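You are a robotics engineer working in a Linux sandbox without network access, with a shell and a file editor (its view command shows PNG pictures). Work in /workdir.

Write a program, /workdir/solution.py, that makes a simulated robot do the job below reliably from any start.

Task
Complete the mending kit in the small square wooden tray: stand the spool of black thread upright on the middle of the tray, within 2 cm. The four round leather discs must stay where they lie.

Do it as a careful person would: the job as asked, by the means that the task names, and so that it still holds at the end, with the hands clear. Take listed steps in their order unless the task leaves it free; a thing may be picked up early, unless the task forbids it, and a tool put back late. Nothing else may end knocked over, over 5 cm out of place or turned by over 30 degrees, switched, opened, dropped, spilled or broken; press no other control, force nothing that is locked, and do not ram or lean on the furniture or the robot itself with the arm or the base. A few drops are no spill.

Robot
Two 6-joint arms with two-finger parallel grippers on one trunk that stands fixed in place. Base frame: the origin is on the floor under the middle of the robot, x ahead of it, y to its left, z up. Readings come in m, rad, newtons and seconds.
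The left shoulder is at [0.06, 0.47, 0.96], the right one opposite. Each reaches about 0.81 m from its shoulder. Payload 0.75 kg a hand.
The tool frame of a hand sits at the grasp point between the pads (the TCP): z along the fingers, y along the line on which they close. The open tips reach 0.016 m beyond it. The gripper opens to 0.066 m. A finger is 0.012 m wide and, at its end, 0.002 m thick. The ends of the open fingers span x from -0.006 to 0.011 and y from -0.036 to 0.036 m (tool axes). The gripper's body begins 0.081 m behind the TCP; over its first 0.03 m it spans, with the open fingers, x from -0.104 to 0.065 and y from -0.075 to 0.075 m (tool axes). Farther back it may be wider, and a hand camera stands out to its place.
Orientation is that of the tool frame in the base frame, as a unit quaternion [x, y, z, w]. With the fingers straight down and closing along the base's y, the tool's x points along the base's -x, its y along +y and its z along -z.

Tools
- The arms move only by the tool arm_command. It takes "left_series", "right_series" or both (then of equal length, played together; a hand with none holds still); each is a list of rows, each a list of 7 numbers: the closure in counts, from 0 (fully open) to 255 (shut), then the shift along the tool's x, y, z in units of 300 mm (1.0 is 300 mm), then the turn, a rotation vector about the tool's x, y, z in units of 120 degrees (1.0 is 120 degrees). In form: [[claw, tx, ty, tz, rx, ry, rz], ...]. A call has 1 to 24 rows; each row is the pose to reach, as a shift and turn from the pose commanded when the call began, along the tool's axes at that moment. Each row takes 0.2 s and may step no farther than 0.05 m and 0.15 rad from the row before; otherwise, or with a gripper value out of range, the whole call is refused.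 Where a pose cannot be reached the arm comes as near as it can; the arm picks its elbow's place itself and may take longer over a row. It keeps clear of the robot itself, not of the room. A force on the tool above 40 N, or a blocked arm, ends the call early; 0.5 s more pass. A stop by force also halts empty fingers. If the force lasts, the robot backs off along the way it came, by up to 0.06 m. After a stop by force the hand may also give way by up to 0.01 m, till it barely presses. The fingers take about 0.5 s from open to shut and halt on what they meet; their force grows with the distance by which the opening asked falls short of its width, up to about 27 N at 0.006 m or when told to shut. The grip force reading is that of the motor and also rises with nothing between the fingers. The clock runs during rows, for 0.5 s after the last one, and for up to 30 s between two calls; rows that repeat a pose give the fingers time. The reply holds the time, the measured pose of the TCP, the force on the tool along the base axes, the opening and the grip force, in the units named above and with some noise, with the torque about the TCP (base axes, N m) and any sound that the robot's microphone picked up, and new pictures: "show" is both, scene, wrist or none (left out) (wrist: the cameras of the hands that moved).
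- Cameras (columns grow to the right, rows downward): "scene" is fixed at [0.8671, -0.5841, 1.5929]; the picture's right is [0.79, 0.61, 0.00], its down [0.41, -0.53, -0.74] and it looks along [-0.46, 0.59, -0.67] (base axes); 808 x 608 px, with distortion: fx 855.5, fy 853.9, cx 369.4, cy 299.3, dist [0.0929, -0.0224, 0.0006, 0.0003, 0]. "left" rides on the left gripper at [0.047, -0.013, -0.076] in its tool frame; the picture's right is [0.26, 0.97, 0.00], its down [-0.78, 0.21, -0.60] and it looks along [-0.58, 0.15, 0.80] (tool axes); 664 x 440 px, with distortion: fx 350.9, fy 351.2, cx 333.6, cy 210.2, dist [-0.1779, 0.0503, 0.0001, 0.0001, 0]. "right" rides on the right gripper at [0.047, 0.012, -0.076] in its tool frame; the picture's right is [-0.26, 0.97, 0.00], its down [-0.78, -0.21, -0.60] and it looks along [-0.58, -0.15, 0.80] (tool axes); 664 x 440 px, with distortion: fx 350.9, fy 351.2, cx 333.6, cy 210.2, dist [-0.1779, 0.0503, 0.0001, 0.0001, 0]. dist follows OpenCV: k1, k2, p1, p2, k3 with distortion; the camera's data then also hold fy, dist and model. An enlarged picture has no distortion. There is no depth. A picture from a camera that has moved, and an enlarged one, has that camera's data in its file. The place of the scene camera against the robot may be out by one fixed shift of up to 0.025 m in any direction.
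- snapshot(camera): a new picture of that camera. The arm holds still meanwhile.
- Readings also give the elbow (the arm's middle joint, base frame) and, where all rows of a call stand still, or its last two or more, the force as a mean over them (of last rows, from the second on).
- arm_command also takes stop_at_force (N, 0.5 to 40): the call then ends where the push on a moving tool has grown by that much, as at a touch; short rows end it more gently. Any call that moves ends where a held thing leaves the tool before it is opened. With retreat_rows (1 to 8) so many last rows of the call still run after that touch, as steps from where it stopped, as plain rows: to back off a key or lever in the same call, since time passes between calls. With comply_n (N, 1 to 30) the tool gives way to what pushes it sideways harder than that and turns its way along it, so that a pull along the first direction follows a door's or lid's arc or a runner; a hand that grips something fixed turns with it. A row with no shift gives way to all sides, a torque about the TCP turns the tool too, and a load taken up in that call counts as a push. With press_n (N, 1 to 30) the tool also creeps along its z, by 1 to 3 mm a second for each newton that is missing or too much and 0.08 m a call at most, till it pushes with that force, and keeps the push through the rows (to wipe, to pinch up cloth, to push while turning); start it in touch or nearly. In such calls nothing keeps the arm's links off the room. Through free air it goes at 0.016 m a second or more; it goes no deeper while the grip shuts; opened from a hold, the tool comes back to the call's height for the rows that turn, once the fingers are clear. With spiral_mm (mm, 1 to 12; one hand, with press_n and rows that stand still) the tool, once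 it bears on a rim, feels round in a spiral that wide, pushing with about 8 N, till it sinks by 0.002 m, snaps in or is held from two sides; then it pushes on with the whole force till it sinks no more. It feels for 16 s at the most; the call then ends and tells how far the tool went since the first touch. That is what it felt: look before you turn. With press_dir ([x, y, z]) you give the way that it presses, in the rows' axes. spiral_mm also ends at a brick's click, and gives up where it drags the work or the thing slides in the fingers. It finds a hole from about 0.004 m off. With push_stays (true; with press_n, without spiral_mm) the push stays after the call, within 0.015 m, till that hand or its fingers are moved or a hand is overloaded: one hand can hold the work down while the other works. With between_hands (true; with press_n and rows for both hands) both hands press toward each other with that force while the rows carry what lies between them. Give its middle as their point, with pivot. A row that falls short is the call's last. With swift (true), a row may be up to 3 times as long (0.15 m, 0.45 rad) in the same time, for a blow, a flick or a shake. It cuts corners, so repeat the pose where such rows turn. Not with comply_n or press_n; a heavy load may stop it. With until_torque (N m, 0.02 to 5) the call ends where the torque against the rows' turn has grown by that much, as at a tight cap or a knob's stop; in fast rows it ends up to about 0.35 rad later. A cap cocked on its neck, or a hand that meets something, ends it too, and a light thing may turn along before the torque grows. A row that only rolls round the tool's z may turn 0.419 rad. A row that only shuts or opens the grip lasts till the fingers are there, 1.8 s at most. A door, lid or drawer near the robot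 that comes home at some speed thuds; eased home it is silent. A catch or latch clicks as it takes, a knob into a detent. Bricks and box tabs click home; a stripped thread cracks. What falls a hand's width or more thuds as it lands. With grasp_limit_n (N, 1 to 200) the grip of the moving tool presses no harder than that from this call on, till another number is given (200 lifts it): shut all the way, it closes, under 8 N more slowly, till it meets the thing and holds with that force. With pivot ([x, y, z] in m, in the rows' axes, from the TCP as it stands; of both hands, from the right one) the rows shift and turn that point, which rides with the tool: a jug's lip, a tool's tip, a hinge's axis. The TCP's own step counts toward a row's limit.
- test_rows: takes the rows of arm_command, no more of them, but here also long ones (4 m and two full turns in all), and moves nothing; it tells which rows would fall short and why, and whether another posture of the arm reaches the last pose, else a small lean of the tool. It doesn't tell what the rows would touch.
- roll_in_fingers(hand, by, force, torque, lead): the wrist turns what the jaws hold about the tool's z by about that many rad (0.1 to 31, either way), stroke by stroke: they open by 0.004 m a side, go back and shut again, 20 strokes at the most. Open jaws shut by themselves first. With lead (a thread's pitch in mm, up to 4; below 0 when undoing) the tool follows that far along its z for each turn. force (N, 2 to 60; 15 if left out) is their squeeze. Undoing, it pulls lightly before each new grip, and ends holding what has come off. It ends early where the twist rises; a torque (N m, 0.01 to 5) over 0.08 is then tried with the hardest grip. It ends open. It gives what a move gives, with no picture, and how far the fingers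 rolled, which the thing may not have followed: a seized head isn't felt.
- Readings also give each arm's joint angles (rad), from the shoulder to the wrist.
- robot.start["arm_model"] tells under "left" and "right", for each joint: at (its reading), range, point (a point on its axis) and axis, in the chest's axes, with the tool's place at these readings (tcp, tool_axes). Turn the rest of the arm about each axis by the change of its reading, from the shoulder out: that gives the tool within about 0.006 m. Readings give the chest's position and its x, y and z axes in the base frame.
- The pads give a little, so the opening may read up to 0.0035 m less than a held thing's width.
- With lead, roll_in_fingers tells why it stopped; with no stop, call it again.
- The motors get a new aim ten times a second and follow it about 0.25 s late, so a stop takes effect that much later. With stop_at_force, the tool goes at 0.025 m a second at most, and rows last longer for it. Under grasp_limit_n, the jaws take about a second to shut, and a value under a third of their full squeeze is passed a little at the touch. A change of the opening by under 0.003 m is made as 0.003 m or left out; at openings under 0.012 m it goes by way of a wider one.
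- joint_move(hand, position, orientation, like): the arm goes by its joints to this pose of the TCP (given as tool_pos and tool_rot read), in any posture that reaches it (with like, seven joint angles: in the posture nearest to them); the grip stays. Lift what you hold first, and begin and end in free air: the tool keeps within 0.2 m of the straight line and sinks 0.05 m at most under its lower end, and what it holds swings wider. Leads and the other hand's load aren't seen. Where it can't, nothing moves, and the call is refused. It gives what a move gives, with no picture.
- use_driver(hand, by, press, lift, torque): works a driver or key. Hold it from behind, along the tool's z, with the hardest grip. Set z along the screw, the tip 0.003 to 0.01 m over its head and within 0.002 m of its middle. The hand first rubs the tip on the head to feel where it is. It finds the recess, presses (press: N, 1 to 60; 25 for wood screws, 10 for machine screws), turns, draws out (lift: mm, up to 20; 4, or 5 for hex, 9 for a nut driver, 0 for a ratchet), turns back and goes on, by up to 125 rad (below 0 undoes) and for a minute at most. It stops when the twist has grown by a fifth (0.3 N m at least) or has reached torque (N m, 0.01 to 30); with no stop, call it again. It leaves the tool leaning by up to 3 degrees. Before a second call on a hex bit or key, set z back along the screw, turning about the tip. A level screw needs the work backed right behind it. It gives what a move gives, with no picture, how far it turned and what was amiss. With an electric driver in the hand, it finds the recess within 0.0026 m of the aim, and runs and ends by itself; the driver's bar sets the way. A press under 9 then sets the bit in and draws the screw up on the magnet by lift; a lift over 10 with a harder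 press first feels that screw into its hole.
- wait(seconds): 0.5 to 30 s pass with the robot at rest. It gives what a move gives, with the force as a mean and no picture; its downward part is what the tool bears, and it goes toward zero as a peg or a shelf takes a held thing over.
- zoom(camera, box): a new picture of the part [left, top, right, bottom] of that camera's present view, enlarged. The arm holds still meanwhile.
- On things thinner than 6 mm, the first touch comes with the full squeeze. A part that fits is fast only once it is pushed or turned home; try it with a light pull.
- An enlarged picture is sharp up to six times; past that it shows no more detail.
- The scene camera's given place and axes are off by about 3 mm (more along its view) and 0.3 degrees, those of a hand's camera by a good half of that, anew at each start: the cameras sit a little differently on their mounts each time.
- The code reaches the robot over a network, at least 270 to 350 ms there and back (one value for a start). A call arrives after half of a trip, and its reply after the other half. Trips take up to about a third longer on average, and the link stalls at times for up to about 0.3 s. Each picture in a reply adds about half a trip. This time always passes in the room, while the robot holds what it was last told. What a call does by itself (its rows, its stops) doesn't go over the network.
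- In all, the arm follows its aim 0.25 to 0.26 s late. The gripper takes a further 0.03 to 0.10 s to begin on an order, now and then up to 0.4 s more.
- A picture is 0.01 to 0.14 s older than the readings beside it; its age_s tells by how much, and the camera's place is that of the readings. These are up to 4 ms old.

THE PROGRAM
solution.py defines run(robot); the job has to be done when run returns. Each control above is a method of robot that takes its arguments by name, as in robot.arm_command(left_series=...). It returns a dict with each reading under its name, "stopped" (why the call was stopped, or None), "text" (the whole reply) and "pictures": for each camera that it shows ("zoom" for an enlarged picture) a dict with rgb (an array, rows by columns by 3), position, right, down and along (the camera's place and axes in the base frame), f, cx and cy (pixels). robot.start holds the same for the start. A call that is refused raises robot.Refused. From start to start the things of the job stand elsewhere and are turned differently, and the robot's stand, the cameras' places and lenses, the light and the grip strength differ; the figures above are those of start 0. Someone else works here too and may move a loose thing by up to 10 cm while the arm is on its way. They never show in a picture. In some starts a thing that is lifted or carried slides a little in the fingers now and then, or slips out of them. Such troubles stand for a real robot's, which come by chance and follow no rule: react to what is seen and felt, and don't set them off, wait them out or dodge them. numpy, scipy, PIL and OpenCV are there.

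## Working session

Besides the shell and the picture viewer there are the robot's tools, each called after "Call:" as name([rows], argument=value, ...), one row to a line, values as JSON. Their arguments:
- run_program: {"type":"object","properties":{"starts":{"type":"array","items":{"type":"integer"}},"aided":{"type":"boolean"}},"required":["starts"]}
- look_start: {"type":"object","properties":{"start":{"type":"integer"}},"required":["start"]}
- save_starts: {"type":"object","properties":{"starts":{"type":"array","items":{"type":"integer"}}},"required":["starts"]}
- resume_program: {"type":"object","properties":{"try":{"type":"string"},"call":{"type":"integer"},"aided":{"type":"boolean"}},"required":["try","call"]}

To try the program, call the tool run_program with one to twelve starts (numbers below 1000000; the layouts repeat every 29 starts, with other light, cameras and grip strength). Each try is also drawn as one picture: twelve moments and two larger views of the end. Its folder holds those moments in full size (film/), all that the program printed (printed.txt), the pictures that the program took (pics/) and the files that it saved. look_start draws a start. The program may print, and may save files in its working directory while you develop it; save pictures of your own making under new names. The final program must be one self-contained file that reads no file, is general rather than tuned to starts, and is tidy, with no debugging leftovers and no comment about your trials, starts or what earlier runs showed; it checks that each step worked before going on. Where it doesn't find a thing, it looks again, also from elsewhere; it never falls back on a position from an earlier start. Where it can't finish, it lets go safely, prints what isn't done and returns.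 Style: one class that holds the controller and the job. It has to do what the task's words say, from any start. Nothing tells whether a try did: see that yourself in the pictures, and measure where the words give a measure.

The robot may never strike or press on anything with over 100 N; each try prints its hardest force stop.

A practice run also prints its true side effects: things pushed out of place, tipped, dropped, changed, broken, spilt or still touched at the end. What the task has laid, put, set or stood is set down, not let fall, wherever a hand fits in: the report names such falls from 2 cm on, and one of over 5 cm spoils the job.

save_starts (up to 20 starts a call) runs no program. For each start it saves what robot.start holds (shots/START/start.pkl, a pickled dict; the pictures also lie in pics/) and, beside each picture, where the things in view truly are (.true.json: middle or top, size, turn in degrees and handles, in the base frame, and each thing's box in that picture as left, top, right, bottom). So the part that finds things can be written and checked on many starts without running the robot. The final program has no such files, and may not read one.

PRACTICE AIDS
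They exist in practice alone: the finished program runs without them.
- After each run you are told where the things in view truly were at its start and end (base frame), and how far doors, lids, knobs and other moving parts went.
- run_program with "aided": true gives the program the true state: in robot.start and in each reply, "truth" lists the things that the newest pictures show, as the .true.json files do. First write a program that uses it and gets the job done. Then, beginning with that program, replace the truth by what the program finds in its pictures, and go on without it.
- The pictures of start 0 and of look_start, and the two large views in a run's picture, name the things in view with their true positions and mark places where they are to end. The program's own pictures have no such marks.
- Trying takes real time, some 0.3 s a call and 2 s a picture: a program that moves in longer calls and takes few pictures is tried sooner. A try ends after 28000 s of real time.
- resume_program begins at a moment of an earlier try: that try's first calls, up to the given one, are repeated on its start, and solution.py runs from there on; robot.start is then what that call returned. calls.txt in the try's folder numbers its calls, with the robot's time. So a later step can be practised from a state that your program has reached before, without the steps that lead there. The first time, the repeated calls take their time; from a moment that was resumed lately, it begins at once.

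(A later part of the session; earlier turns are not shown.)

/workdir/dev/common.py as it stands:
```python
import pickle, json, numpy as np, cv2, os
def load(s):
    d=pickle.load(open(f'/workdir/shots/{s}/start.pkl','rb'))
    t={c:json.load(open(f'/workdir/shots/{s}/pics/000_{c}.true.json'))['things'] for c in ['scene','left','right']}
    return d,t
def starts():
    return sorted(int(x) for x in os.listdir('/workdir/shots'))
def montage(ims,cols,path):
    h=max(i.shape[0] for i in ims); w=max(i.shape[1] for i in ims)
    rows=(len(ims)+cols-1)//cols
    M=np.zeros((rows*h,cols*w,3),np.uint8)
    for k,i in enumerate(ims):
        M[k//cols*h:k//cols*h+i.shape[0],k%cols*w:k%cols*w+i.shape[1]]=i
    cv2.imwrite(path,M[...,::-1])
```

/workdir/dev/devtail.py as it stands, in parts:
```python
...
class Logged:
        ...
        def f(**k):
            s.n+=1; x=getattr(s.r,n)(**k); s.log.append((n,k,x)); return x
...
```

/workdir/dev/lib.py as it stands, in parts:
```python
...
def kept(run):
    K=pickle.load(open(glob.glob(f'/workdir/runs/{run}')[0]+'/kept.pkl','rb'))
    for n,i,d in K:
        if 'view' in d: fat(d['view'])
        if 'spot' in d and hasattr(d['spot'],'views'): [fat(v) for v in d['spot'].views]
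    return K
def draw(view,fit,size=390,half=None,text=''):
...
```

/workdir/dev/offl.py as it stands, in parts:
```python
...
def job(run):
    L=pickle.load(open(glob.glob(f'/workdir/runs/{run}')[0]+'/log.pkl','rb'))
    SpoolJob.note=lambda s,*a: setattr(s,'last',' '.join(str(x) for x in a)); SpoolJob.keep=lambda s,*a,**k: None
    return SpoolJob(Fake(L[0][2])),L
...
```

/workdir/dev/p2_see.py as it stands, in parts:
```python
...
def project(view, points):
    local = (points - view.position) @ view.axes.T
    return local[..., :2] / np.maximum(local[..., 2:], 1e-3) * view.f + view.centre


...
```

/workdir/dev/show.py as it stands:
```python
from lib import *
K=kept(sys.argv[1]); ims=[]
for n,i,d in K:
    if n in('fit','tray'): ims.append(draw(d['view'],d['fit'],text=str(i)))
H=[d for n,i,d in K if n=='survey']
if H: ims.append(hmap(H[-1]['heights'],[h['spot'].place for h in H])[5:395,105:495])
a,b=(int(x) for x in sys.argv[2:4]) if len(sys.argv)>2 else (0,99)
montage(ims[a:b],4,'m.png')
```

```bash
cd /workdir/dev && cat > nn.sh <<'E'
#!/bin/sh
# notes without routine lines
grep -v -e ' follow ' -e travel -e calibrate -e search_tray /workdir/runs/$1/notes.txt | cut -c1-190
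E
chmod +x nn.sh; ./nn.sh 012_start5 | head -32; echo; ./nn.sh 012_start12 | head -60; python show.py 012_start5 0 12
```

```text
5 9.6 zoom 0.81 -> 0.69 0.72 [ 0.67  -0.135  0.769] [ 0.672 -0.134  0.765]
23 37.8 plan right lean 56.0 0.017 | gap 0.008 room 0.007 yaw -34 | gap 0.043 room 0.017 yaw -33
26 45.2 miss [-1.8 -1.9 73.2] match 0.56
28 48.5 miss [ 3.6 -0.7 25.3] match 0.55
30 51.3 miss [-8.9 -1.4  2.4] match 0.54
32 53.9 miss [ 1.  -0.1  0.6] match 0.74
33 56.5 grip 0.015 32.5
34 56.5 load worth 0.37 match 0.47 [21.   1.2  8.3] [-47.3  -1.1 -32.2] was [19.6  0.  13.1] [-47.5  -0.  -32. ] 0.015
38 65.6 load worth 0.50 match 0.59 [21.2 -0.8 20.4] [-50.3  -2.8 -27.3] was [19.6  0.  13.1] [-47.5  -0.  -32. ] 0.0147
40 72.4 load worth 0.36 match 0.47 [18.6  1.9 21.4] [-47.3  -7.8 -31.3] was [21.2 -0.8 20.4] [-50.3  -2.8 -27.3] 0.0136
40 72.4 hover tray 0.10 [-0.6  1.  -4.7]
40 72.4 Starting over: the tray is not under the spool lbow: [0.1877, -0.214, 1.067] right joints allow a turn about the tool's z of: [1.222, -4.712] chest position: [-0.0001, 0.0001, 0.9599
47 93.5 load worth 0.38 match 0.48 [22.1  1.2 15. ] [-46.3  -7.  -33. ] was [21.2 -0.8 20.4] [-50.3  -2.8 -27.3] 0.0136
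49 100.2 load worth 0.27 match 0.38 [15.4  1.8 15.3] [-46.3  -6.7 -33.1] was [21.2 -0.8 20.4] [-50.3  -2.8 -27.3] 0.0136
49 100.2 hover tray 0.15 [-0.4  1.7 -4.4]
49 100.2 Starting over: the tray is not under the spool ow: [0.1881, -0.2139, 1.0679] right joints allow a turn about the tool's z of: [1.222, -4.712] chest position: [-0.0001, 0.0001, 0.959
56 121.5 load worth 0.42 match 0.53 [22.5  1.9 13.6] [-45.8  -7.7 -33.5] was [21.2 -0.8 20.4] [-50.3  -2.8 -27.3] 0.0133
58 128.5 load worth 0.44 match 0.54 [18.1  1.7 24.2] [-49.2  -8.9 -28. ] was [21.2 -0.8 20.4] [-50.3  -2.8 -27.3] 0.0133
58 128.5 hover tray 0.20 [-1.   0.9 -3.9]
58 128.5 Starting over: the tray is not under the spool ow: [0.1869, -0.2141, 1.0679] right joints allow a turn about the tool's z of: [1.222, -4.712] chest position: [-0.0001, 0.0001, 0.959
65 149.4 load worth 0.41 match 0.59 [13.7 -6.2 23.5] [-48.   -7.2 -30.5] was [21.2 -0.8 20.4] [-50.3  -2.8 -27.3] 0.0123
67 156.2 load worth 0.35 match 0.47 [14.9 -2.8 18.9] [-46.1  -6.7 -33.4] was [21.2 -0.8 20.4] [-50.3  -2.8 -27.3] 0.0123
67 156.2 hover tray 0.15 [-0.8  1.8 -4.4]
67 156.2 Starting over: the tray is not under the spool lbow: [0.187, -0.214, 1.0691] right joints allow a turn about the tool's z of: [1.222, -4.712] chest position: [-0.0001, 0.0001, 0.959
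74 177.0 load worth 0.33 match 0.45 [31.4  2.3 13.5] [-50.2  -7.1 -26.8] was [21.2 -0.8 20.4] [-50.3  -2.8 -27.3] 0.0088
76 183.8 load worth 0.19 match 0.31 [23.5 -3.  26.2] [-53.1   1.5 -21.5] was [21.2 -0.8 20.4] [-50.3  -2.8 -27.3] 0.0088
76 183.8 hover tray 0.15 [-1.4  4.2 -4.1]
76 183.8 Starting over: the tray is not under the spool bow: [0.188, -0.2141, 1.0669] right joints allow a turn about the tool's z of: [1.222, -4.712] chest position: [-0.0001, 0.0001, 0.959
83 204.7 load worth 0.32 match 0.45 [32.   2.9 11.2] [-51.5  -6.2 -24.4] was [21.2 -0.8 20.4] [-50.3  -2.8 -27.3] 0.0088
85 211.4 load worth 0.36 match 0.50 [23.2 -3.8 32.3] [-50.   -7.9 -26.8] was [21.2 -0.8 20.4] [-50.3  -2.8 -27.3] 0.0088
85 211.4 hover tray 0.15 [-1.8  3.9 -4.5]
85 211.4 Starting over: the tray is not under the spool ow: [0.1879, -0.2141, 1.0669] right joints allow a turn about the tool's z of: [1.396, -4.712] chest position: [-0.0001, 0.0001, 0.959

5 9.1 zoom 0.81 -> 0.68 0.72 [ 0.667 -0.145  0.761] [ 0.668 -0.144  0.758]
23 37.0 plan right lean 52.0 0.017 | gap 0.000 room 0.013 yaw -15 | gap 0.050 room 0.017 yaw -59
31 49.3 free spot [0.39  0.092 0.75 ] 0.05366563145999496
31 49.3 plan right lean 56.0 0.02 | gap 0.004 room 0.004 yaw -30 | gap 0.044 room 0.020 yaw -51
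34 57.9 miss [-3.   1.8 73.2] match 0.63
36 61.2 score 0.4280161117986438 0.5036962190690872
36 61.2 Starting over: the spool is no longer where it was seen  right_elbow: [0.292, -0.2942, 1.0538] right joints allow a turn about the tool's z of: [1.571, -4.538] chest position: [0.0, 
44 79.2 zoom 0.81 -> 0.67 0.74 [ 0.708 -0.139  0.776] [ 0.707 -0.139  0.777]
62 106.6 plan right lean 52.0 0.017 | gap 0.000 room 0.012 yaw -15 | gap 0.045 room 0.016 yaw -59
70 118.7 free spot [0.386 0.088 0.75 ] 0.054405882034941774
70 118.7 plan right lean 62.0 0.017 | gap 0.002 room 0.005 yaw -27 | gap 0.029 room 0.018 yaw -51
70 118.7 Starting over: there is no room for the hand at the spool  right_elbow: [0.2101, -0.3042, 1.169] right joints allow a turn about the tool's z of: [3.142, -2.967] chest position: [0.
76 132.3 zoom 0.81 -> 0.66 0.75 [ 0.708 -0.139  0.777] [ 0.707 -0.138  0.776]
94 159.8 plan right lean 52.0 0.017 | gap 0.000 room 0.013 yaw -15 | gap 0.050 room 0.017 yaw -59
102 171.8 free spot [0.39  0.088 0.75 ] 0.054405882034941774
102 171.8 plan right lean 56.0 0.017 | gap 0.003 room 0.005 yaw -27 | gap 0.039 room 0.020 yaw -50
105 180.3 miss [-0.2  4.2 63.1] match 0.63
107 183.3 miss [ 1.8 -0.7 27.8] match 0.57
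109 186.3 score 0.31374376560784495 0.4304510212283738
109 186.3 Starting over: the spool is no longer where it was seen 33] right_elbow: [0.302, -0.3, 1.0391] right joints allow a turn about the tool's z of: [1.571, -4.363] chest position: [0.0
117 204.4 zoom 0.79 -> 0.67 0.74 [ 0.702 -0.142  0.774] [ 0.702 -0.141  0.773]
135 231.9 plan right lean 50.0 0.017 | gap 0.000 room 0.014 yaw -12 | gap 0.054 room 0.018 yaw -59
143 243.9 free spot [0.386 0.092 0.75 ] 0.04947726750741192
143 243.9 plan right lean 56.0 0.017 | gap 0.003 room 0.005 yaw -27 | gap 0.039 room 0.018 yaw -51
143 243.9 Starting over: there is no room for the hand at the spool right_elbow: [0.2111, -0.3039, 1.1681] right joints allow a turn about the tool's z of: [3.142, -2.967] chest position: [0
149 257.2 zoom 0.79 -> 0.68 0.77 [ 0.709 -0.139  0.772] [ 0.707 -0.139  0.774]
167 284.5 plan right lean 52.0 0.017 | gap 0.000 room 0.014 yaw -15 | gap 0.050 room 0.018 yaw -59
175 296.4 free spot [0.386 0.092 0.75 ] 0.05011985634456667
175 296.4 plan right lean 56.0 0.02 | gap 0.007 room 0.005 yaw -30 | gap 0.044 room 0.016 yaw -54
178 304.8 miss [-0.7  2.8 62. ] match 0.59
180 307.9 miss [-0.2 -1.2 29.4] match 0.52
182 310.8 miss [-0.7 -0.9 -0.5] match 0.67
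183 313.3 grip 0.0166 21.2
184 313.3 load worth 0.60 match 0.68 [13.3 -0.5 20.1] [-48.6   1.6 -30.3] was [20.3 -0.  17.8] [-47.3   0.  -32.3] 0.0166
187 322.8 load worth 0.64 match 0.67 [14.3 -0.4 19.8] [-48.6   1.5 -30.2] was [13.3 -0.5 20.1] [-48.6   1.6 -30.3] 0.0166
189 325.9 load worth 0.63 match 0.66 [13.4 -0.6 21.1] [-48.6   1.8 -30.2] was [14.3 -0.4 19.8] [-48.6   1.5 -30.2] 0.0166
191 330.7 foot 0.005 [3.1 3.2 4.6]
193 333.9 released [ 0.2 -0.6 -0.4]
202 352.5 zoom 0.87 -> 0.77 0.77 [0.375 0.093 0.765] [0.372 0.096 0.77 ]
220 380.0 plan left lean 16.0 0.017 | gap 0.091 room 0.029 yaw -3 | gap 0.080 room 0.016 yaw -4
223 386.7 miss [-2.2 -1.7 69.6] match 0.89
225 389.9 miss [ 1.6 -1.4 34.8] match 0.87
227 393.0 miss [1.2 0.1 0.5] match 0.84
228 395.5 grip 0.0154 21.5
229 395.5 load worth 0.78 match 0.82 [10.8  0.7 19.5] [-18.    0.2 -54.4] was [10.5  0.  19.8] [-16.3   0.  -54.9] 0.0154
232 400.1 load worth 0.79 match 0.81 [10.2  0.7 19.1] [-17.8   0.4 -54.4] was [10.8  0.7 19.5] [-18.    0.2 -54.4] 0.0154
234 405.0 load worth 0.71 match 0.74 [10.8  0.7 19.8] [-17.2   0.2 -54.7] was [10.2  0.7 19.1] [-17.8   0.4 -54.4] 0.0154
234 405.0 hover tray 0.64 [ 0.5  2.  -1.5]
236 408.2 load worth 0.68 match 0.71 [10.7  0.8 18.9] [-16.7   0.2 -54.8] was [10.8  0.7 19.8] [-17.2   0.2 -54.7] 0.0154
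238 412.7 foot 0.005 [ 2.  -0.9 -2.1]
239 414.4 foot 0.009000000000000001 [ 2.8 -2.5 -2.8]
241 417.5 released [ 0.   0.5 -0.7]
244 422.6 final tray 0.70 spool 0.66 0.69 [ 0.8 -0.8 32. ] 0.7
```

View /workdir/dev/m.png

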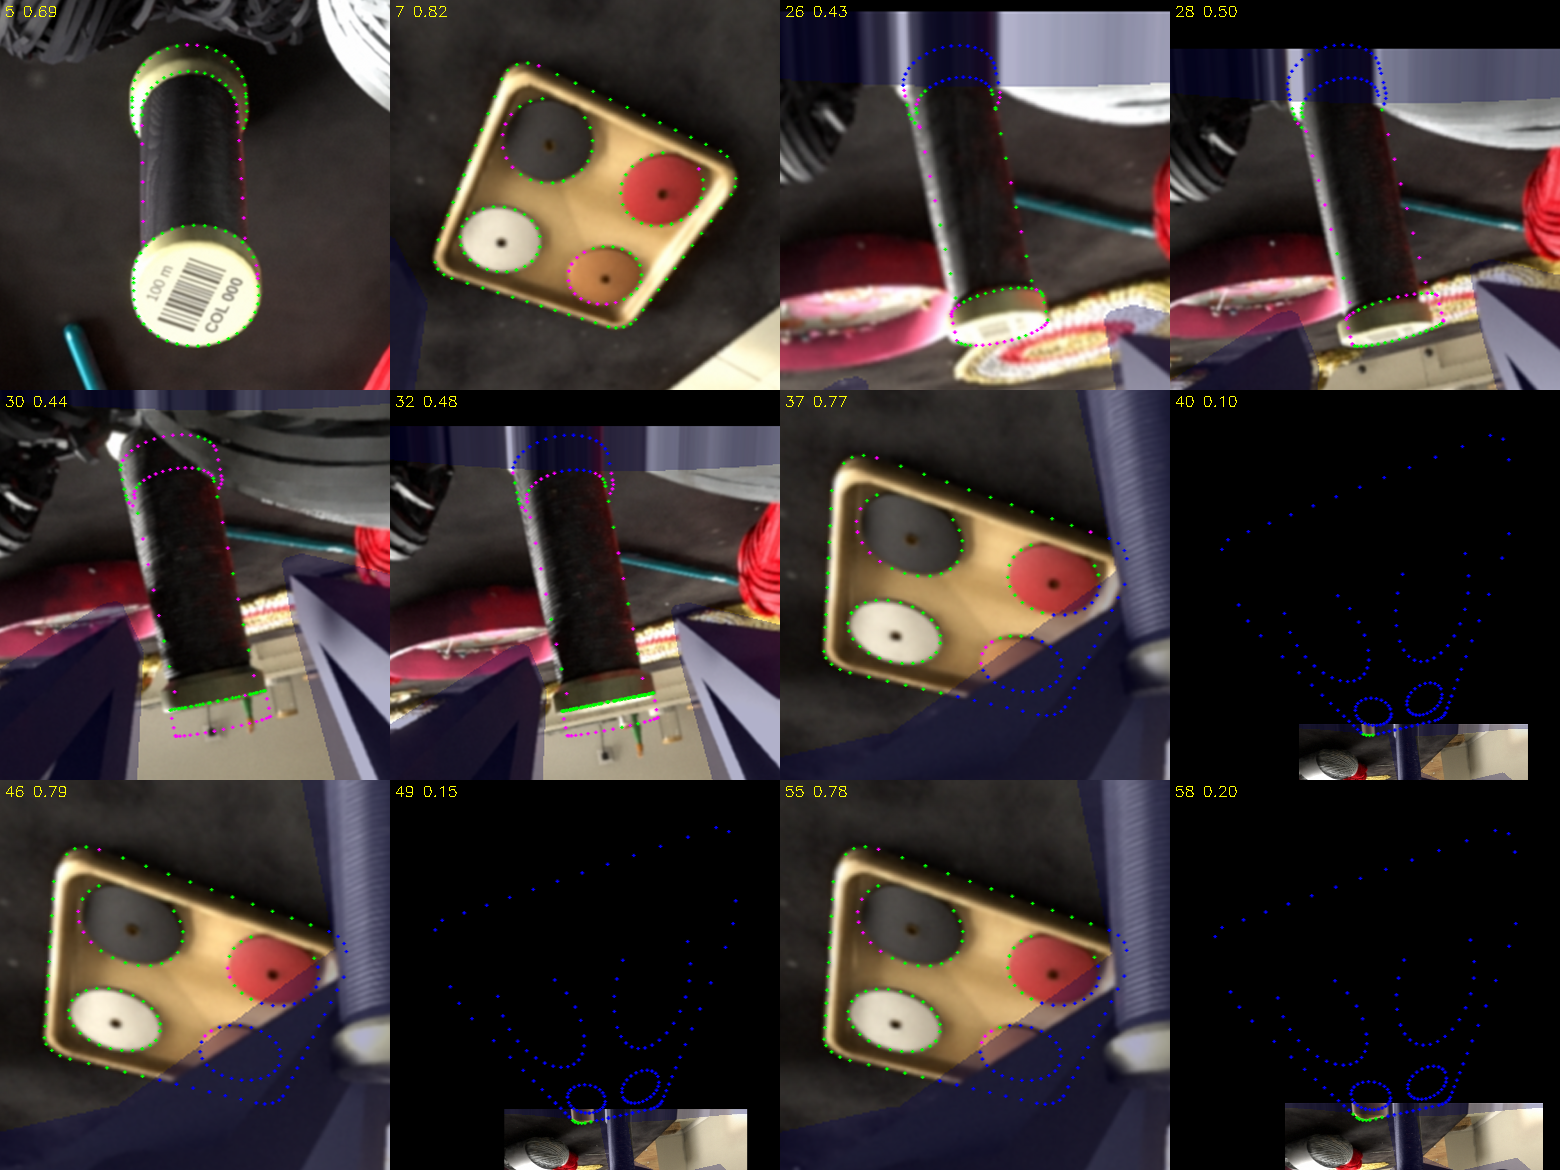

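```bash
cd /workdir/dev && cat > shw.py <<'E'
from lib import *
# usage: shw.py RUN names i0 i1 [full]
K=kept(sys.argv[1]); names=sys.argv[2].split(','); a,b=int(sys.argv[3]),int(sys.argv[4]); ims=[]
for n,i,d in K:
    if n in names and a<=i<=b:
        if len(sys.argv)>5:
            v=d['view']; im=(v.rgb*(.6+.4*v.usable[...,None])).clip(0,255).astype(np.uint8); f=d.get('fit')
            if f is not None:
                for p,g in zip(project(v,f.origin+f.points@f.axes.T),f.agreement): cv2.circle(im,tuple(int(x) for x in np.clip(p,-999,9999)),1,(0,0,255) if np.isnan(g) else (0,255,0) if g>.5 else (255,0,255),-1)
            cv2.putText(im,str(i),(4,24),0,.8,(255,255,0),2); ims.append(cv2.resize(im,(520,368),interpolation=cv2.INTER_AREA))
        else: ims.append(draw(d['view'],d['fit'],size=260,text=str(i)))
montage(ims[:18],3 if len(sys.argv)>5 else 6,'m.png')
E
python shw.py 012_start5 load 0 76 full; cp m.png m0.png; python shw.py 012_start12 fit 30 182 full
```

```text
(no output)
```

View /workdir/dev/m0.png

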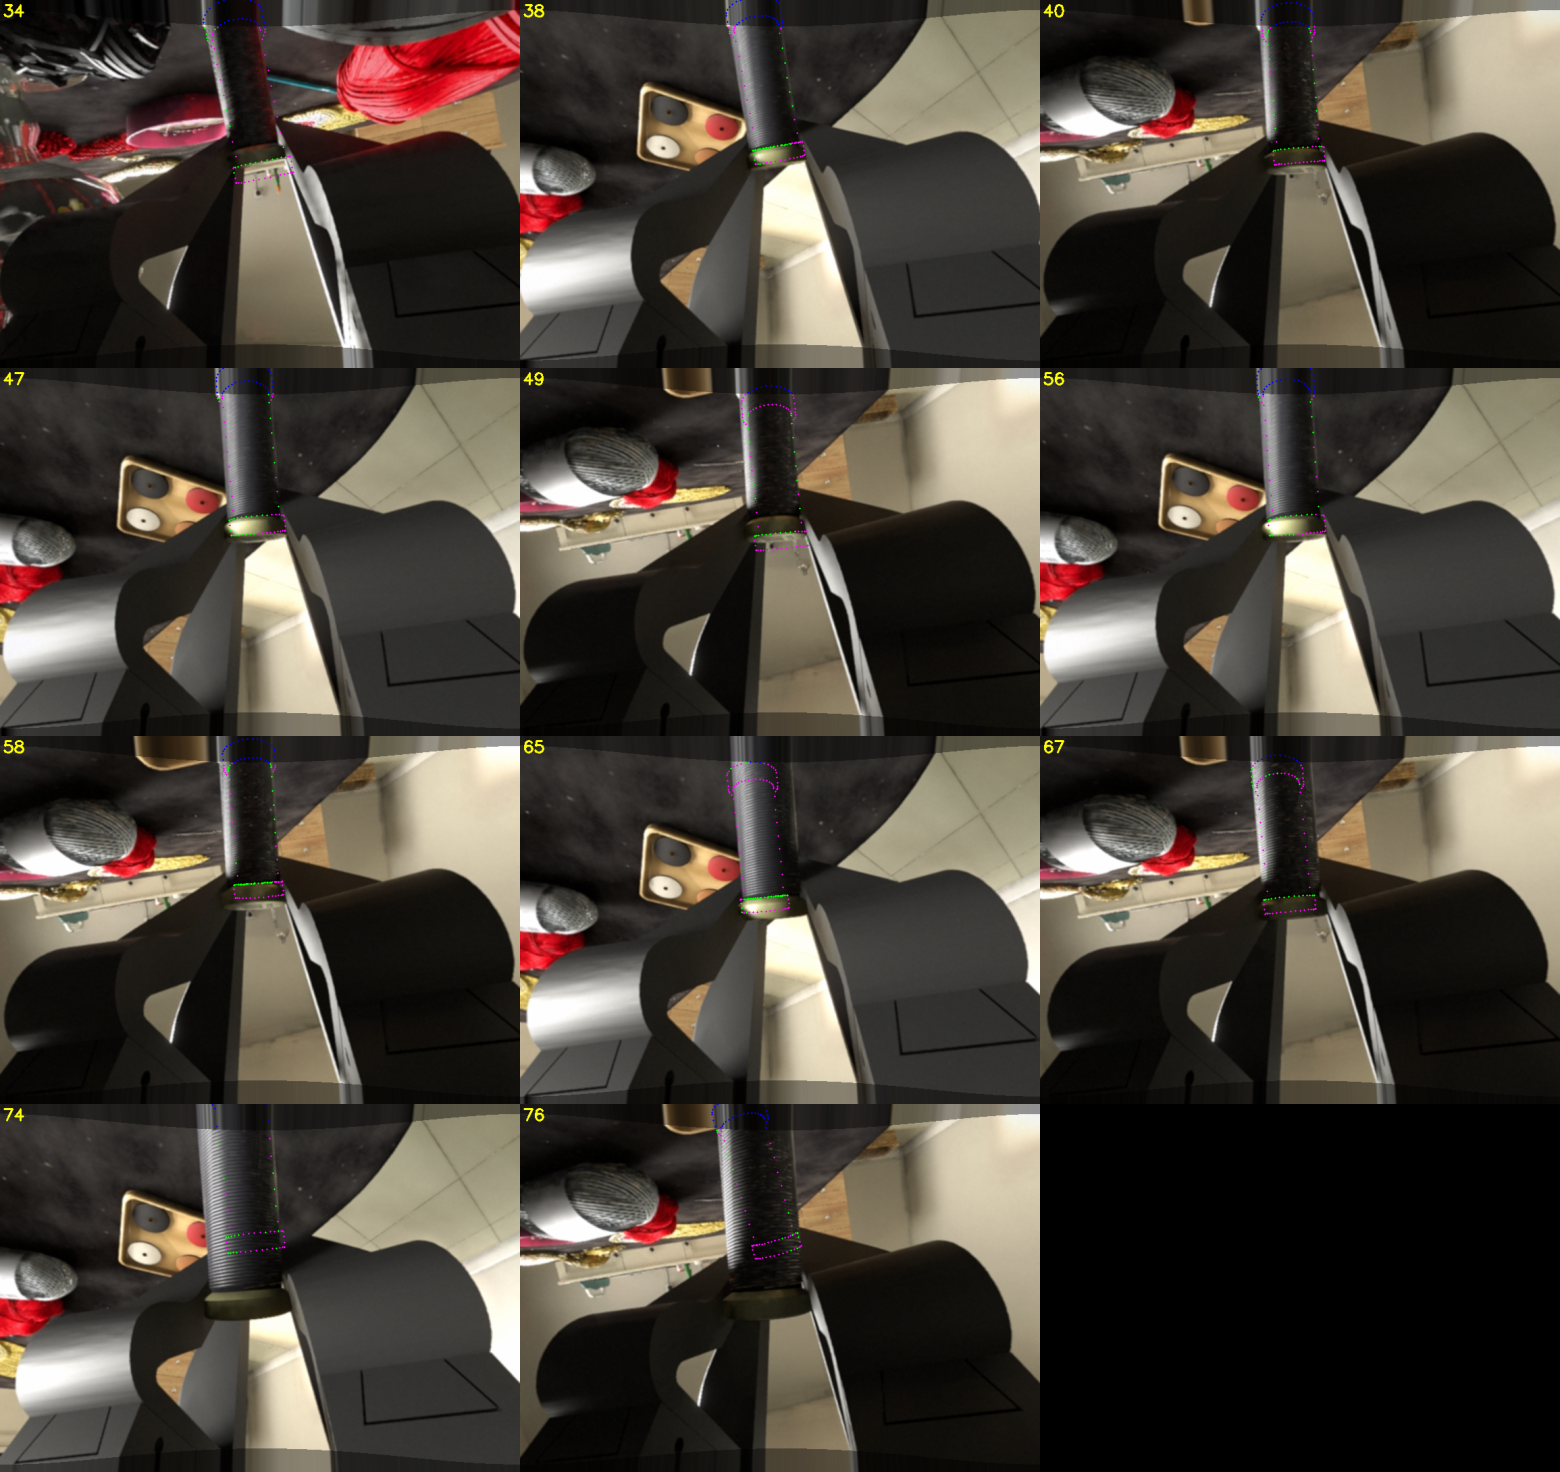

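View /workdir/dev/m.png

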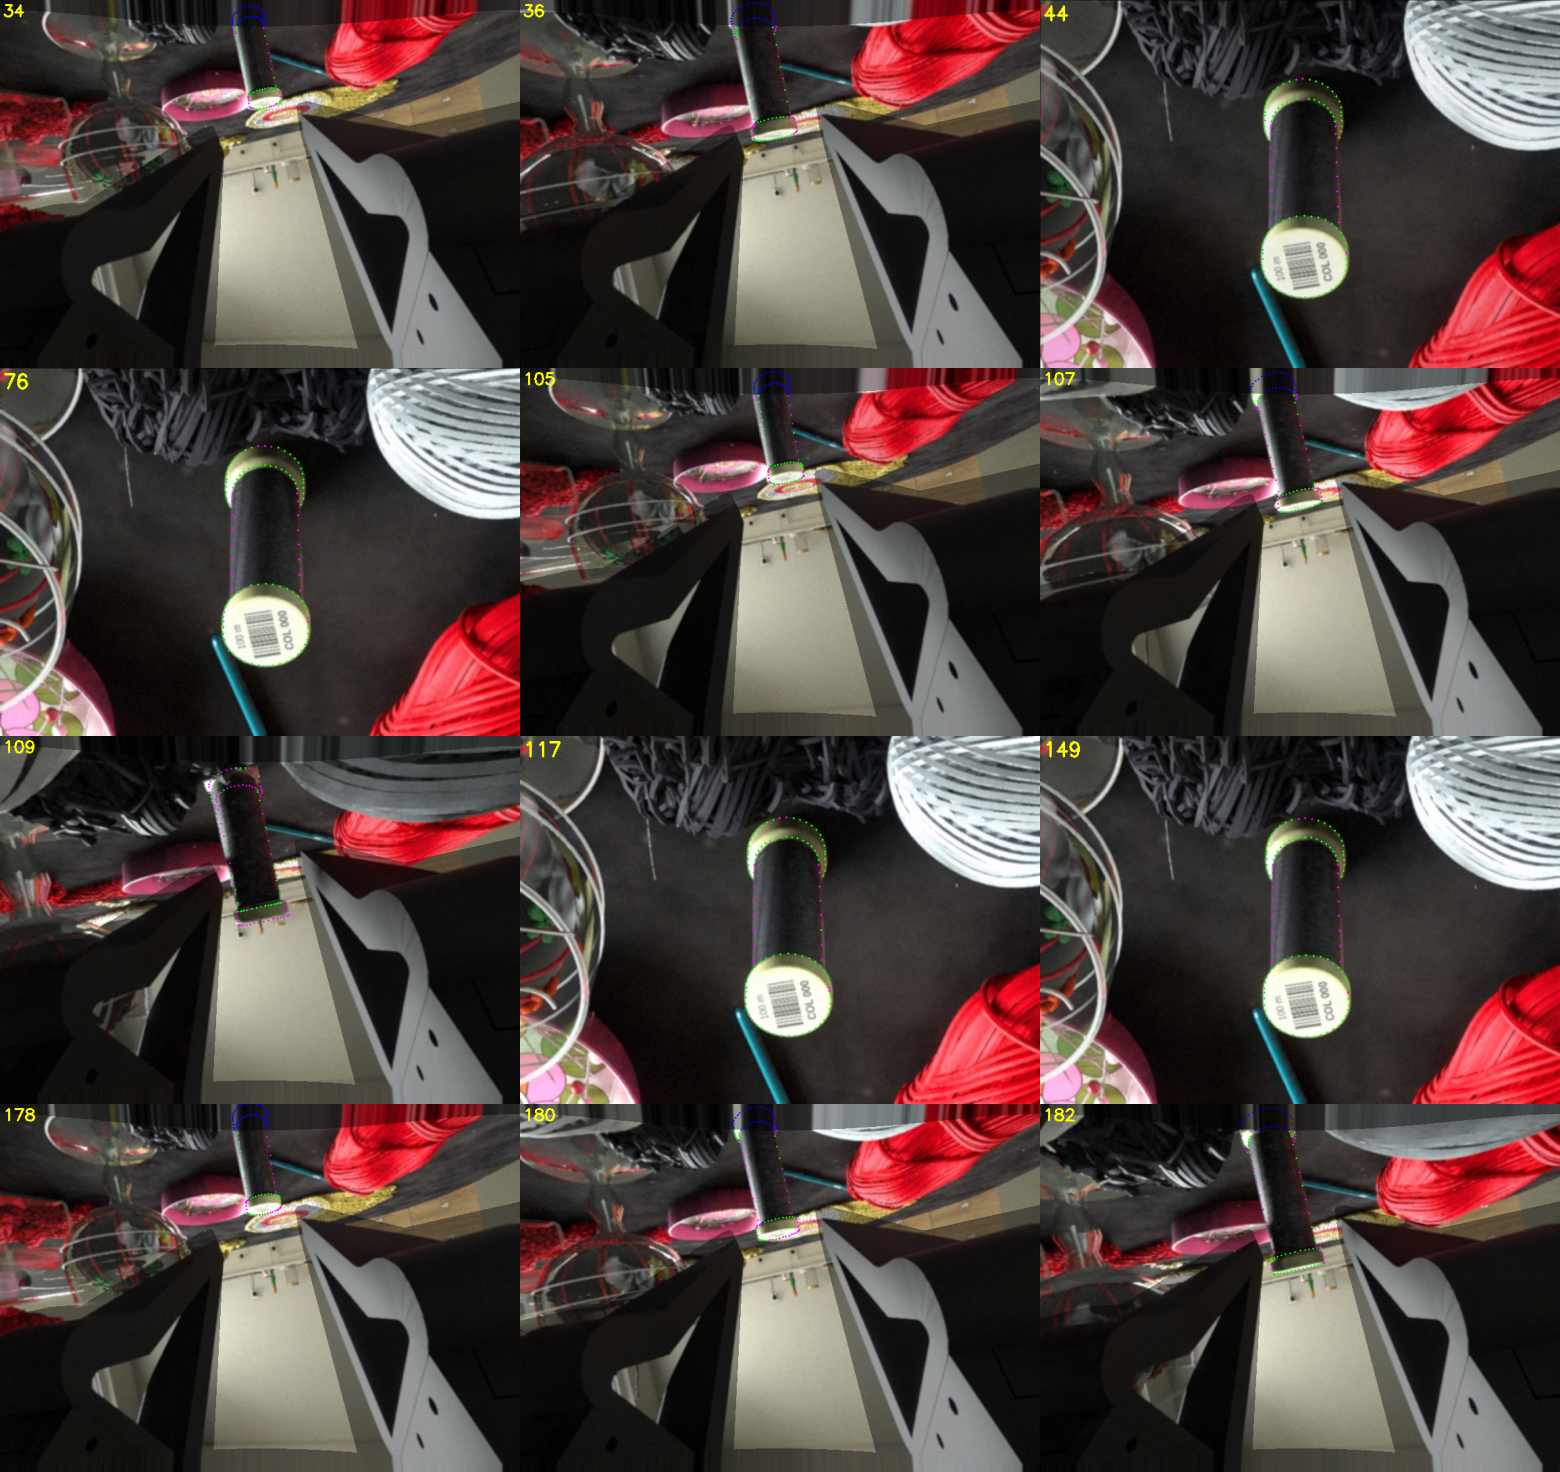

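```bash
cd /workdir/dev && grep calibrate ../runs/012_start12/notes.txt | head -28 | cut -c1-150; grep -h -e ' miss' -e 'plan' -e load -e hover -e foot -e final ../runs/012_start14/notes.txt ../runs/012_start25/notes.txt ../runs/012_start11/notes.txt | cut -c1-160
```

```text
5 9.1 calibrate right score 0.68 at [ 0.6948 -0.1415  0.7777] tilt [1.4 0.3] offset [ 0.  -0.4 -0.6 -1.6 -2.3 -0.3]
7 13.4 calibrate right score 0.73 at [ 0.4845 -0.0066  0.7541] tilt [0.  0.1] offset [ 0.   0.2 -0.1 -1.8 -4.5 -0.5]
9 16.2 calibrate right score 0.73 at [ 0.4854 -0.0064  0.7541] tilt [0.2 0. ] offset [-0.   0.2  0.3 -1.9 -5.  -0.9]
11 18.9 calibrate right score 0.72 at [ 0.4864 -0.0055  0.7542] tilt [0.2 0. ] offset [ 0.   0.3  0.3 -2.  -5.1 -0.2]
13 21.7 calibrate right score 0.72 at [ 0.4903 -0.0044  0.7535] tilt [-0.1  0.3] offset [ 0.   0.6 -0.4 -2.  -4.7  0.4]
15 24.4 calibrate right score 0.72 at [ 0.4905 -0.0058  0.7528] tilt [0. 0.] offset [ 0.   0.6 -0.4 -2.  -4.8  0.6]
17 29.2 calibrate right score 0.80 at [ 0.708  -0.1377  0.7713] tilt [0.1 0.1] offset [ 0.   0.3 -0.2 -1.9 -4.6  0.4]
19 31.9 calibrate right score 0.79 at [ 0.7086 -0.139   0.7734] tilt [ 0.7 -0.7] offset [ 0.   0.2 -0.2 -2.  -4.5  0.3]
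21 34.3 calibrate right score 0.81 at [ 0.7066 -0.1406  0.7756] tilt [-0.3 -0.5] offset [ 0.   0.1 -0.2 -2.  -4.4  0.4]
23 37.0 calibrate right score 0.82 at [ 0.7056 -0.1406  0.7763] tilt [-0.1  0. ] offset [ 0.   0.1 -0.3 -2.  -4.3  0.5]
34 57.9 calibrate right score 0.42 at [ 0.7088 -0.1408  0.7767] tilt [-2.3 -0.1] offset [-0.  -0.2  0.  -2.  -4.5  0.1]
44 79.2 calibrate right score 0.67 at [ 0.7067 -0.1385  0.7773] tilt [ 0.4 -0.2] offset [-0.  -0.2 -0.  -2.1 -4.5  0.1]
46 83.4 calibrate right score 0.74 at [ 0.4862 -0.0084  0.7569] tilt [-0.1 -0. ] offset [-0.  -0.1 -0.  -2.  -4.4  0.1]
48 86.3 calibrate right score 0.74 at [ 0.4866 -0.0099  0.7585] tilt [0.1 0. ] offset [-0.  -0.2  0.1 -2.  -4.4  0. ]
50 89.0 calibrate right score 0.72 at [ 0.4861 -0.0076  0.7586] tilt [0.2 0. ] offset [-0.  -0.1  0.1 -2.  -4.4  0. ]
52 91.8 calibrate right score 0.71 at [ 0.4897 -0.0059  0.7573] tilt [0.  0.6] offset [ 0.   0.1 -0.3 -2.  -4.4  0.3]
54 94.3 calibrate right score 0.72 at [ 0.4899 -0.0063  0.757 ] tilt [0.3 0.2] offset [ 0.   0.1 -0.3 -2.  -4.6  0.3]
56 98.7 calibrate right score 0.83 at [ 0.7067 -0.1391  0.7763] tilt [-0.7 -0.3] offset [ 0.   0.1 -0.2 -2.  -4.5  0.3]
58 101.4 calibrate right score 0.78 at [ 0.7082 -0.1394  0.776 ] tilt [ 0.3 -0.8] offset [ 0.   0.1 -0.2 -2.  -4.5  0.3]
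60 104.0 calibrate right score 0.78 at [ 0.7095 -0.1393  0.7755] tilt [ 0.1 -0.5] offset [ 0.   0.  -0.2 -2.1 -4.5  0.2]
62 106.6 calibrate right score 0.82 at [ 0.7068 -0.1398  0.7767] tilt [-0.8 -0.1] offset [ 0.   0.  -0.3 -2.  -4.4  0.3]
76 132.3 calibrate right score 0.66 at [ 0.7072 -0.1387  0.7767] tilt [ 0.5 -0.2] offset [ 0.   0.  -0.3 -2.1 -4.4  0.4]
78 136.5 calibrate right score 0.73 at [ 0.4865 -0.008   0.7559] tilt [-0.1 -0.1] offset [ 0.   0.1 -0.2 -2.  -4.4  0.4]
80 139.4 calibrate right score 0.74 at [ 0.4869 -0.0085  0.7567] tilt [0.1 0. ] offset [ 0.   0.1  0.  -2.  -4.6  0. ]
82 142.1 calibrate right score 0.74 at [ 0.4865 -0.0066  0.7559] tilt [ 0. -0.] offset [ 0.   0.1  0.1 -2.  -4.7  0.1]
84 144.9 calibrate right score 0.71 at [ 0.4896 -0.005   0.7548] tilt [-0.   0.4] offset [ 0.   0.3 -0.3 -1.9 -4.6  0.4]
86 147.4 calibrate right score 0.72 at [ 0.4897 -0.0057  0.7545] tilt [0.1 0.1] offset [ 0.   0.4 -0.3 -1.9 -4.7  0.4]
88 152.0 calibrate right score 0.83 at [ 0.7068 -0.1382  0.7732] tilt [ 0.1 -0.1] offset [ 0.   0.2 -0.2 -1.9 -4.6  0.4]
23 35.5 plan right lean 46.0 0.017 | gap 0.006 room 0.016 yaw -23 | gap 0.061 room 0.018 yaw -75
26 41.9 miss [-1.  -1.6 69.7] match 0.79
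28 44.9 miss [-5.1 -0.5 32.2] match 0.65
30 47.9 miss [-0.5 -3.  -0.3] match 0.65
32 50.4 load worth 0.59 match 0.65 [15.8  1.  12.8] [-41.6  -1.8 -39.3] was [16.2 -0.  14.5] [-41.1  -0.  -39.9] 0.0149
36 58.8 load worth 0.60 match 0.64 [16.4  1.4 13.7] [-41.6  -1.2 -39.4] was [15.8  1.  12.8] [-41.6  -1.8 -39.3] 0.0149
39 67.3 load worth 0.62 match 0.65 [15.9  0.6 12.8] [-41.4  -1.2 -39.6] was [16.4  1.4 13.7] [-41.6  -1.2 -39.4] 0.0149
39 67.3 hover tray 0.58 [ 0.3 -2.5 -0.2]
41 70.7 load worth 0.65 match 0.67 [15.2  0.6 12.6] [-41.5  -1.1 -39.5] was [15.9  0.6 12.8] [-41.4  -1.2 -39.6] 0.0149
43 75.0 foot 0.005 [ 1.7  2.8 -0.1]
48 86.2 final tray 0.74 spool 0.64 0.78 [-0.1  3.1 32. ] 1.3
23 35.2 plan right lean 38.0 0.02 | gap 0.018 room 0.015 yaw 46 | gap 0.059 room 0.017 yaw 9
26 41.8 miss [-5.3  1.6 69. ] match 0.81
28 44.9 miss [-1.3  1.8 34.2] match 0.79
30 47.9 miss [-0.3 -0.  -2.2] match 0.80
32 50.3 load worth 0.64 match 0.72 [15.7 -1.5 20. ] [-37.9  -2.3 -42.9] was [16.4 -0.  20.6] [-35.    0.  -45.3] 0.0153
36 58.9 load worth 0.60 match 0.64 [15.9 -0.8 19.3] [-36.8  -2.  -43.9] was [15.7 -1.5 20. ] [-37.9  -2.3 -42.9] 0.0153
38 64.5 load worth 0.55 match 0.63 [17.8 -2.1 20.4] [-37.2  -2.1 -43.5] was [15.9 -0.8 19.3] [-36.8  -2.  -43.9] 0.0153
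38 64.5 hover tray 0.67 [ 2.4 -2.6  3.9]
40 67.4 load worth 0.58 match 0.63 [16.6 -2.2 19.8] [-37.1  -2.  -43.6] was [17.8 -2.1 20.4] [-37.2  -2.1 -43.5] 0.0153
42 71.8 foot 0.005 [ 1.4  0.6 -1.4]
43 73.5 foot 0.009000000000000001 [ 2.4  2.4 -1.8]
48 82.2 final tray 0.47 spool 0.71 0.75 [-0.3 -0.2 32. ] 1.0
24 38.1 plan right lean 38.0 0.017 | gap 0.016 room 0.015 yaw -28 | gap 0.070 room 0.017 yaw -2
27 44.6 miss [ 1.3 -6.7 65.8] match 0.90
29 47.5 miss [-1.9  0.4 33.2] match 0.82
31 50.6 miss [ 1.5 -1.6 -0.9] match 0.70
33 53.0 load worth 0.67 match 0.72 [16.7  1.3 15.3] [-36.6  -0.1 -44. ] was [16.4 -0.  15.5] [-35.2  -0.  -45.2] 0.0146
37 61.5 load worth 0.54 match 0.58 [16.7  1.7 14.8] [-35.7   0.2 -44.8] was [16.7  1.3 15.3] [-36.6  -0.1 -44. ] 0.0146
39 67.3 load worth 0.57 match 0.61 [17.3  1.7 14.3] [-35.6   0.2 -44.9] was [16.7  1.7 14.8] [-35.7   0.2 -44.8] 0.0146
39 67.3 hover tray 0.62 [-1.6 -0.4  2.1]
41 70.5 load worth 0.58 match 0.61 [17.1  0.9 15. ] [-35.6   0.1 -44.9] was [17.3  1.7 14.3] [-35.6   0.2 -44.9] 0.0146
43 75.0 foot 0.005 [-0.2  0.4 -3. ]
44 76.6 foot 0.009000000000000001 [ 0.4  3.3 -2.9]
49 85.8 final tray 0.71 spool 0.63 0.75 [-1.9  3.6 32. ] 0.8
```

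```bash
cd /workdir/dev && cat > t_abs.py <<'E'
from offl import *
for run in sys.argv[1:]:
    J,L=job(run); K=kept(run)
    T={}
    for t in L[0][2]['truth']: T.setdefault(t['name'],t)
    sp=np.array(T['thread spool']['middle']) if 'thread spool' in T else np.zeros(3); tr=np.array([t for t in L[0][2]['truth'] if t['name']=='wooden tray' and 'middle' in t][0]['middle'])
    S=[d['spot'].place for n,i,d in K if n=='survey']
    lines=[l for l in open(f'../runs/{run}/notes.txt') if 'calibrate' in l]
    z=[l for l in open(f'../runs/{run}/notes.txt') if 'zoom' in l][:1]
    print(run,[((p-min((sp,tr),key=lambda t:np.linalg.norm((p-t)[:2])))[:2]*1000).round() for p in S[:2]],lines[9].split('offset')[1].strip(),sp, z[0].split('] ')[-1].strip() if z else '')
E
python - <<'E'
import pickle
L=pickle.load(open('/workdir/runs/012_start12/log.pkl','rb'))
print(L[0][2]['truth'][:2])
E
python t_abs.py 012_start5 012_start14 012_start25 012_start11 012_start12 012_start3 011_start5 011_start14 011_start7 011_start9
```

```text
[{'name': 'thread spool', 'centre': [0.672, -0.14, 0.778], 'size': [0.02, 0.02, 0.056], 'yaw': -158.0, 'tilt': 0, 'foot_top_z': [0.75, 0.806]}, {'name': 'wooden tray', 'top': [0.463, -0.011, 0.754], 'size': [0.092, 0.092], 'yaw': 114.0}]Traceback (most recent call last):
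  File "/workdir/dev/t_abs.py", line 6, in <module>
    sp=np.array(T['thread spool']['middle']) if 'thread spool' in T else np.zeros(3); tr=np.array([t for t in L[0][2]['truth'] if t['name']=='wooden tray' and 'middle' in t][0]['middle'])
                ~~~~~~~~~~~~~~~~~^^^^^^^^^^
KeyError: 'middle'
```

```bash
cd /workdir/dev && sed -i "s/'middle'/'centre'/g" t_abs.py && python t_abs.py 012_start5 012_start14 012_start25 012_start11 012_start12 012_start3 011_start5 011_start14 011_start7 011_start9
```

```text
012_start5 [array([11., -0.]), array([14., -3.])] [ 0.  -0.  -0.2 -1.6 -1.4 -1.8] [ 0.67  -0.134  0.778] [ 0.672 -0.134  0.765]
012_start14 [array([21., -4.]), array([24., -8.])] [-0.  -0.1 -0.1 -3.2 -3.3 -3.9] [ 0.653 -0.123  0.778] [ 0.644 -0.129  0.761]
012_start25 [array([-6., 13.]), array([ 3., 12.])] [ 0.  -0.3 -0.3  2.1  0.8  2.8] [ 0.653 -0.195  0.778] [ 0.674 -0.189  0.777]
012_start11 [array([4., 3.]), array([ 8., -1.])] [-0.  -0.1 -0.  -2.1  0.7 -4.1] [ 0.643 -0.117  0.778] [ 0.648 -0.107  0.773]Traceback (most recent call last):
  File "/workdir/dev/t_abs.py", line 6, in <module>
    sp=np.array(T['thread spool']['centre']) if 'thread spool' in T else np.zeros(3); tr=np.array([t for t in L[0][2]['truth'] if t['name']=='wooden tray' and 'centre' in t][0]['centre'])
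                                                                                                  ~~~~~~~~~~~~~~~~~~~~~~~~~~~~~~~~~~~~~~~~~~~~~~~~~~~~~~~~~~~~~~~~~~~~~~~~~~~^^^
IndexError: list index out of range
```

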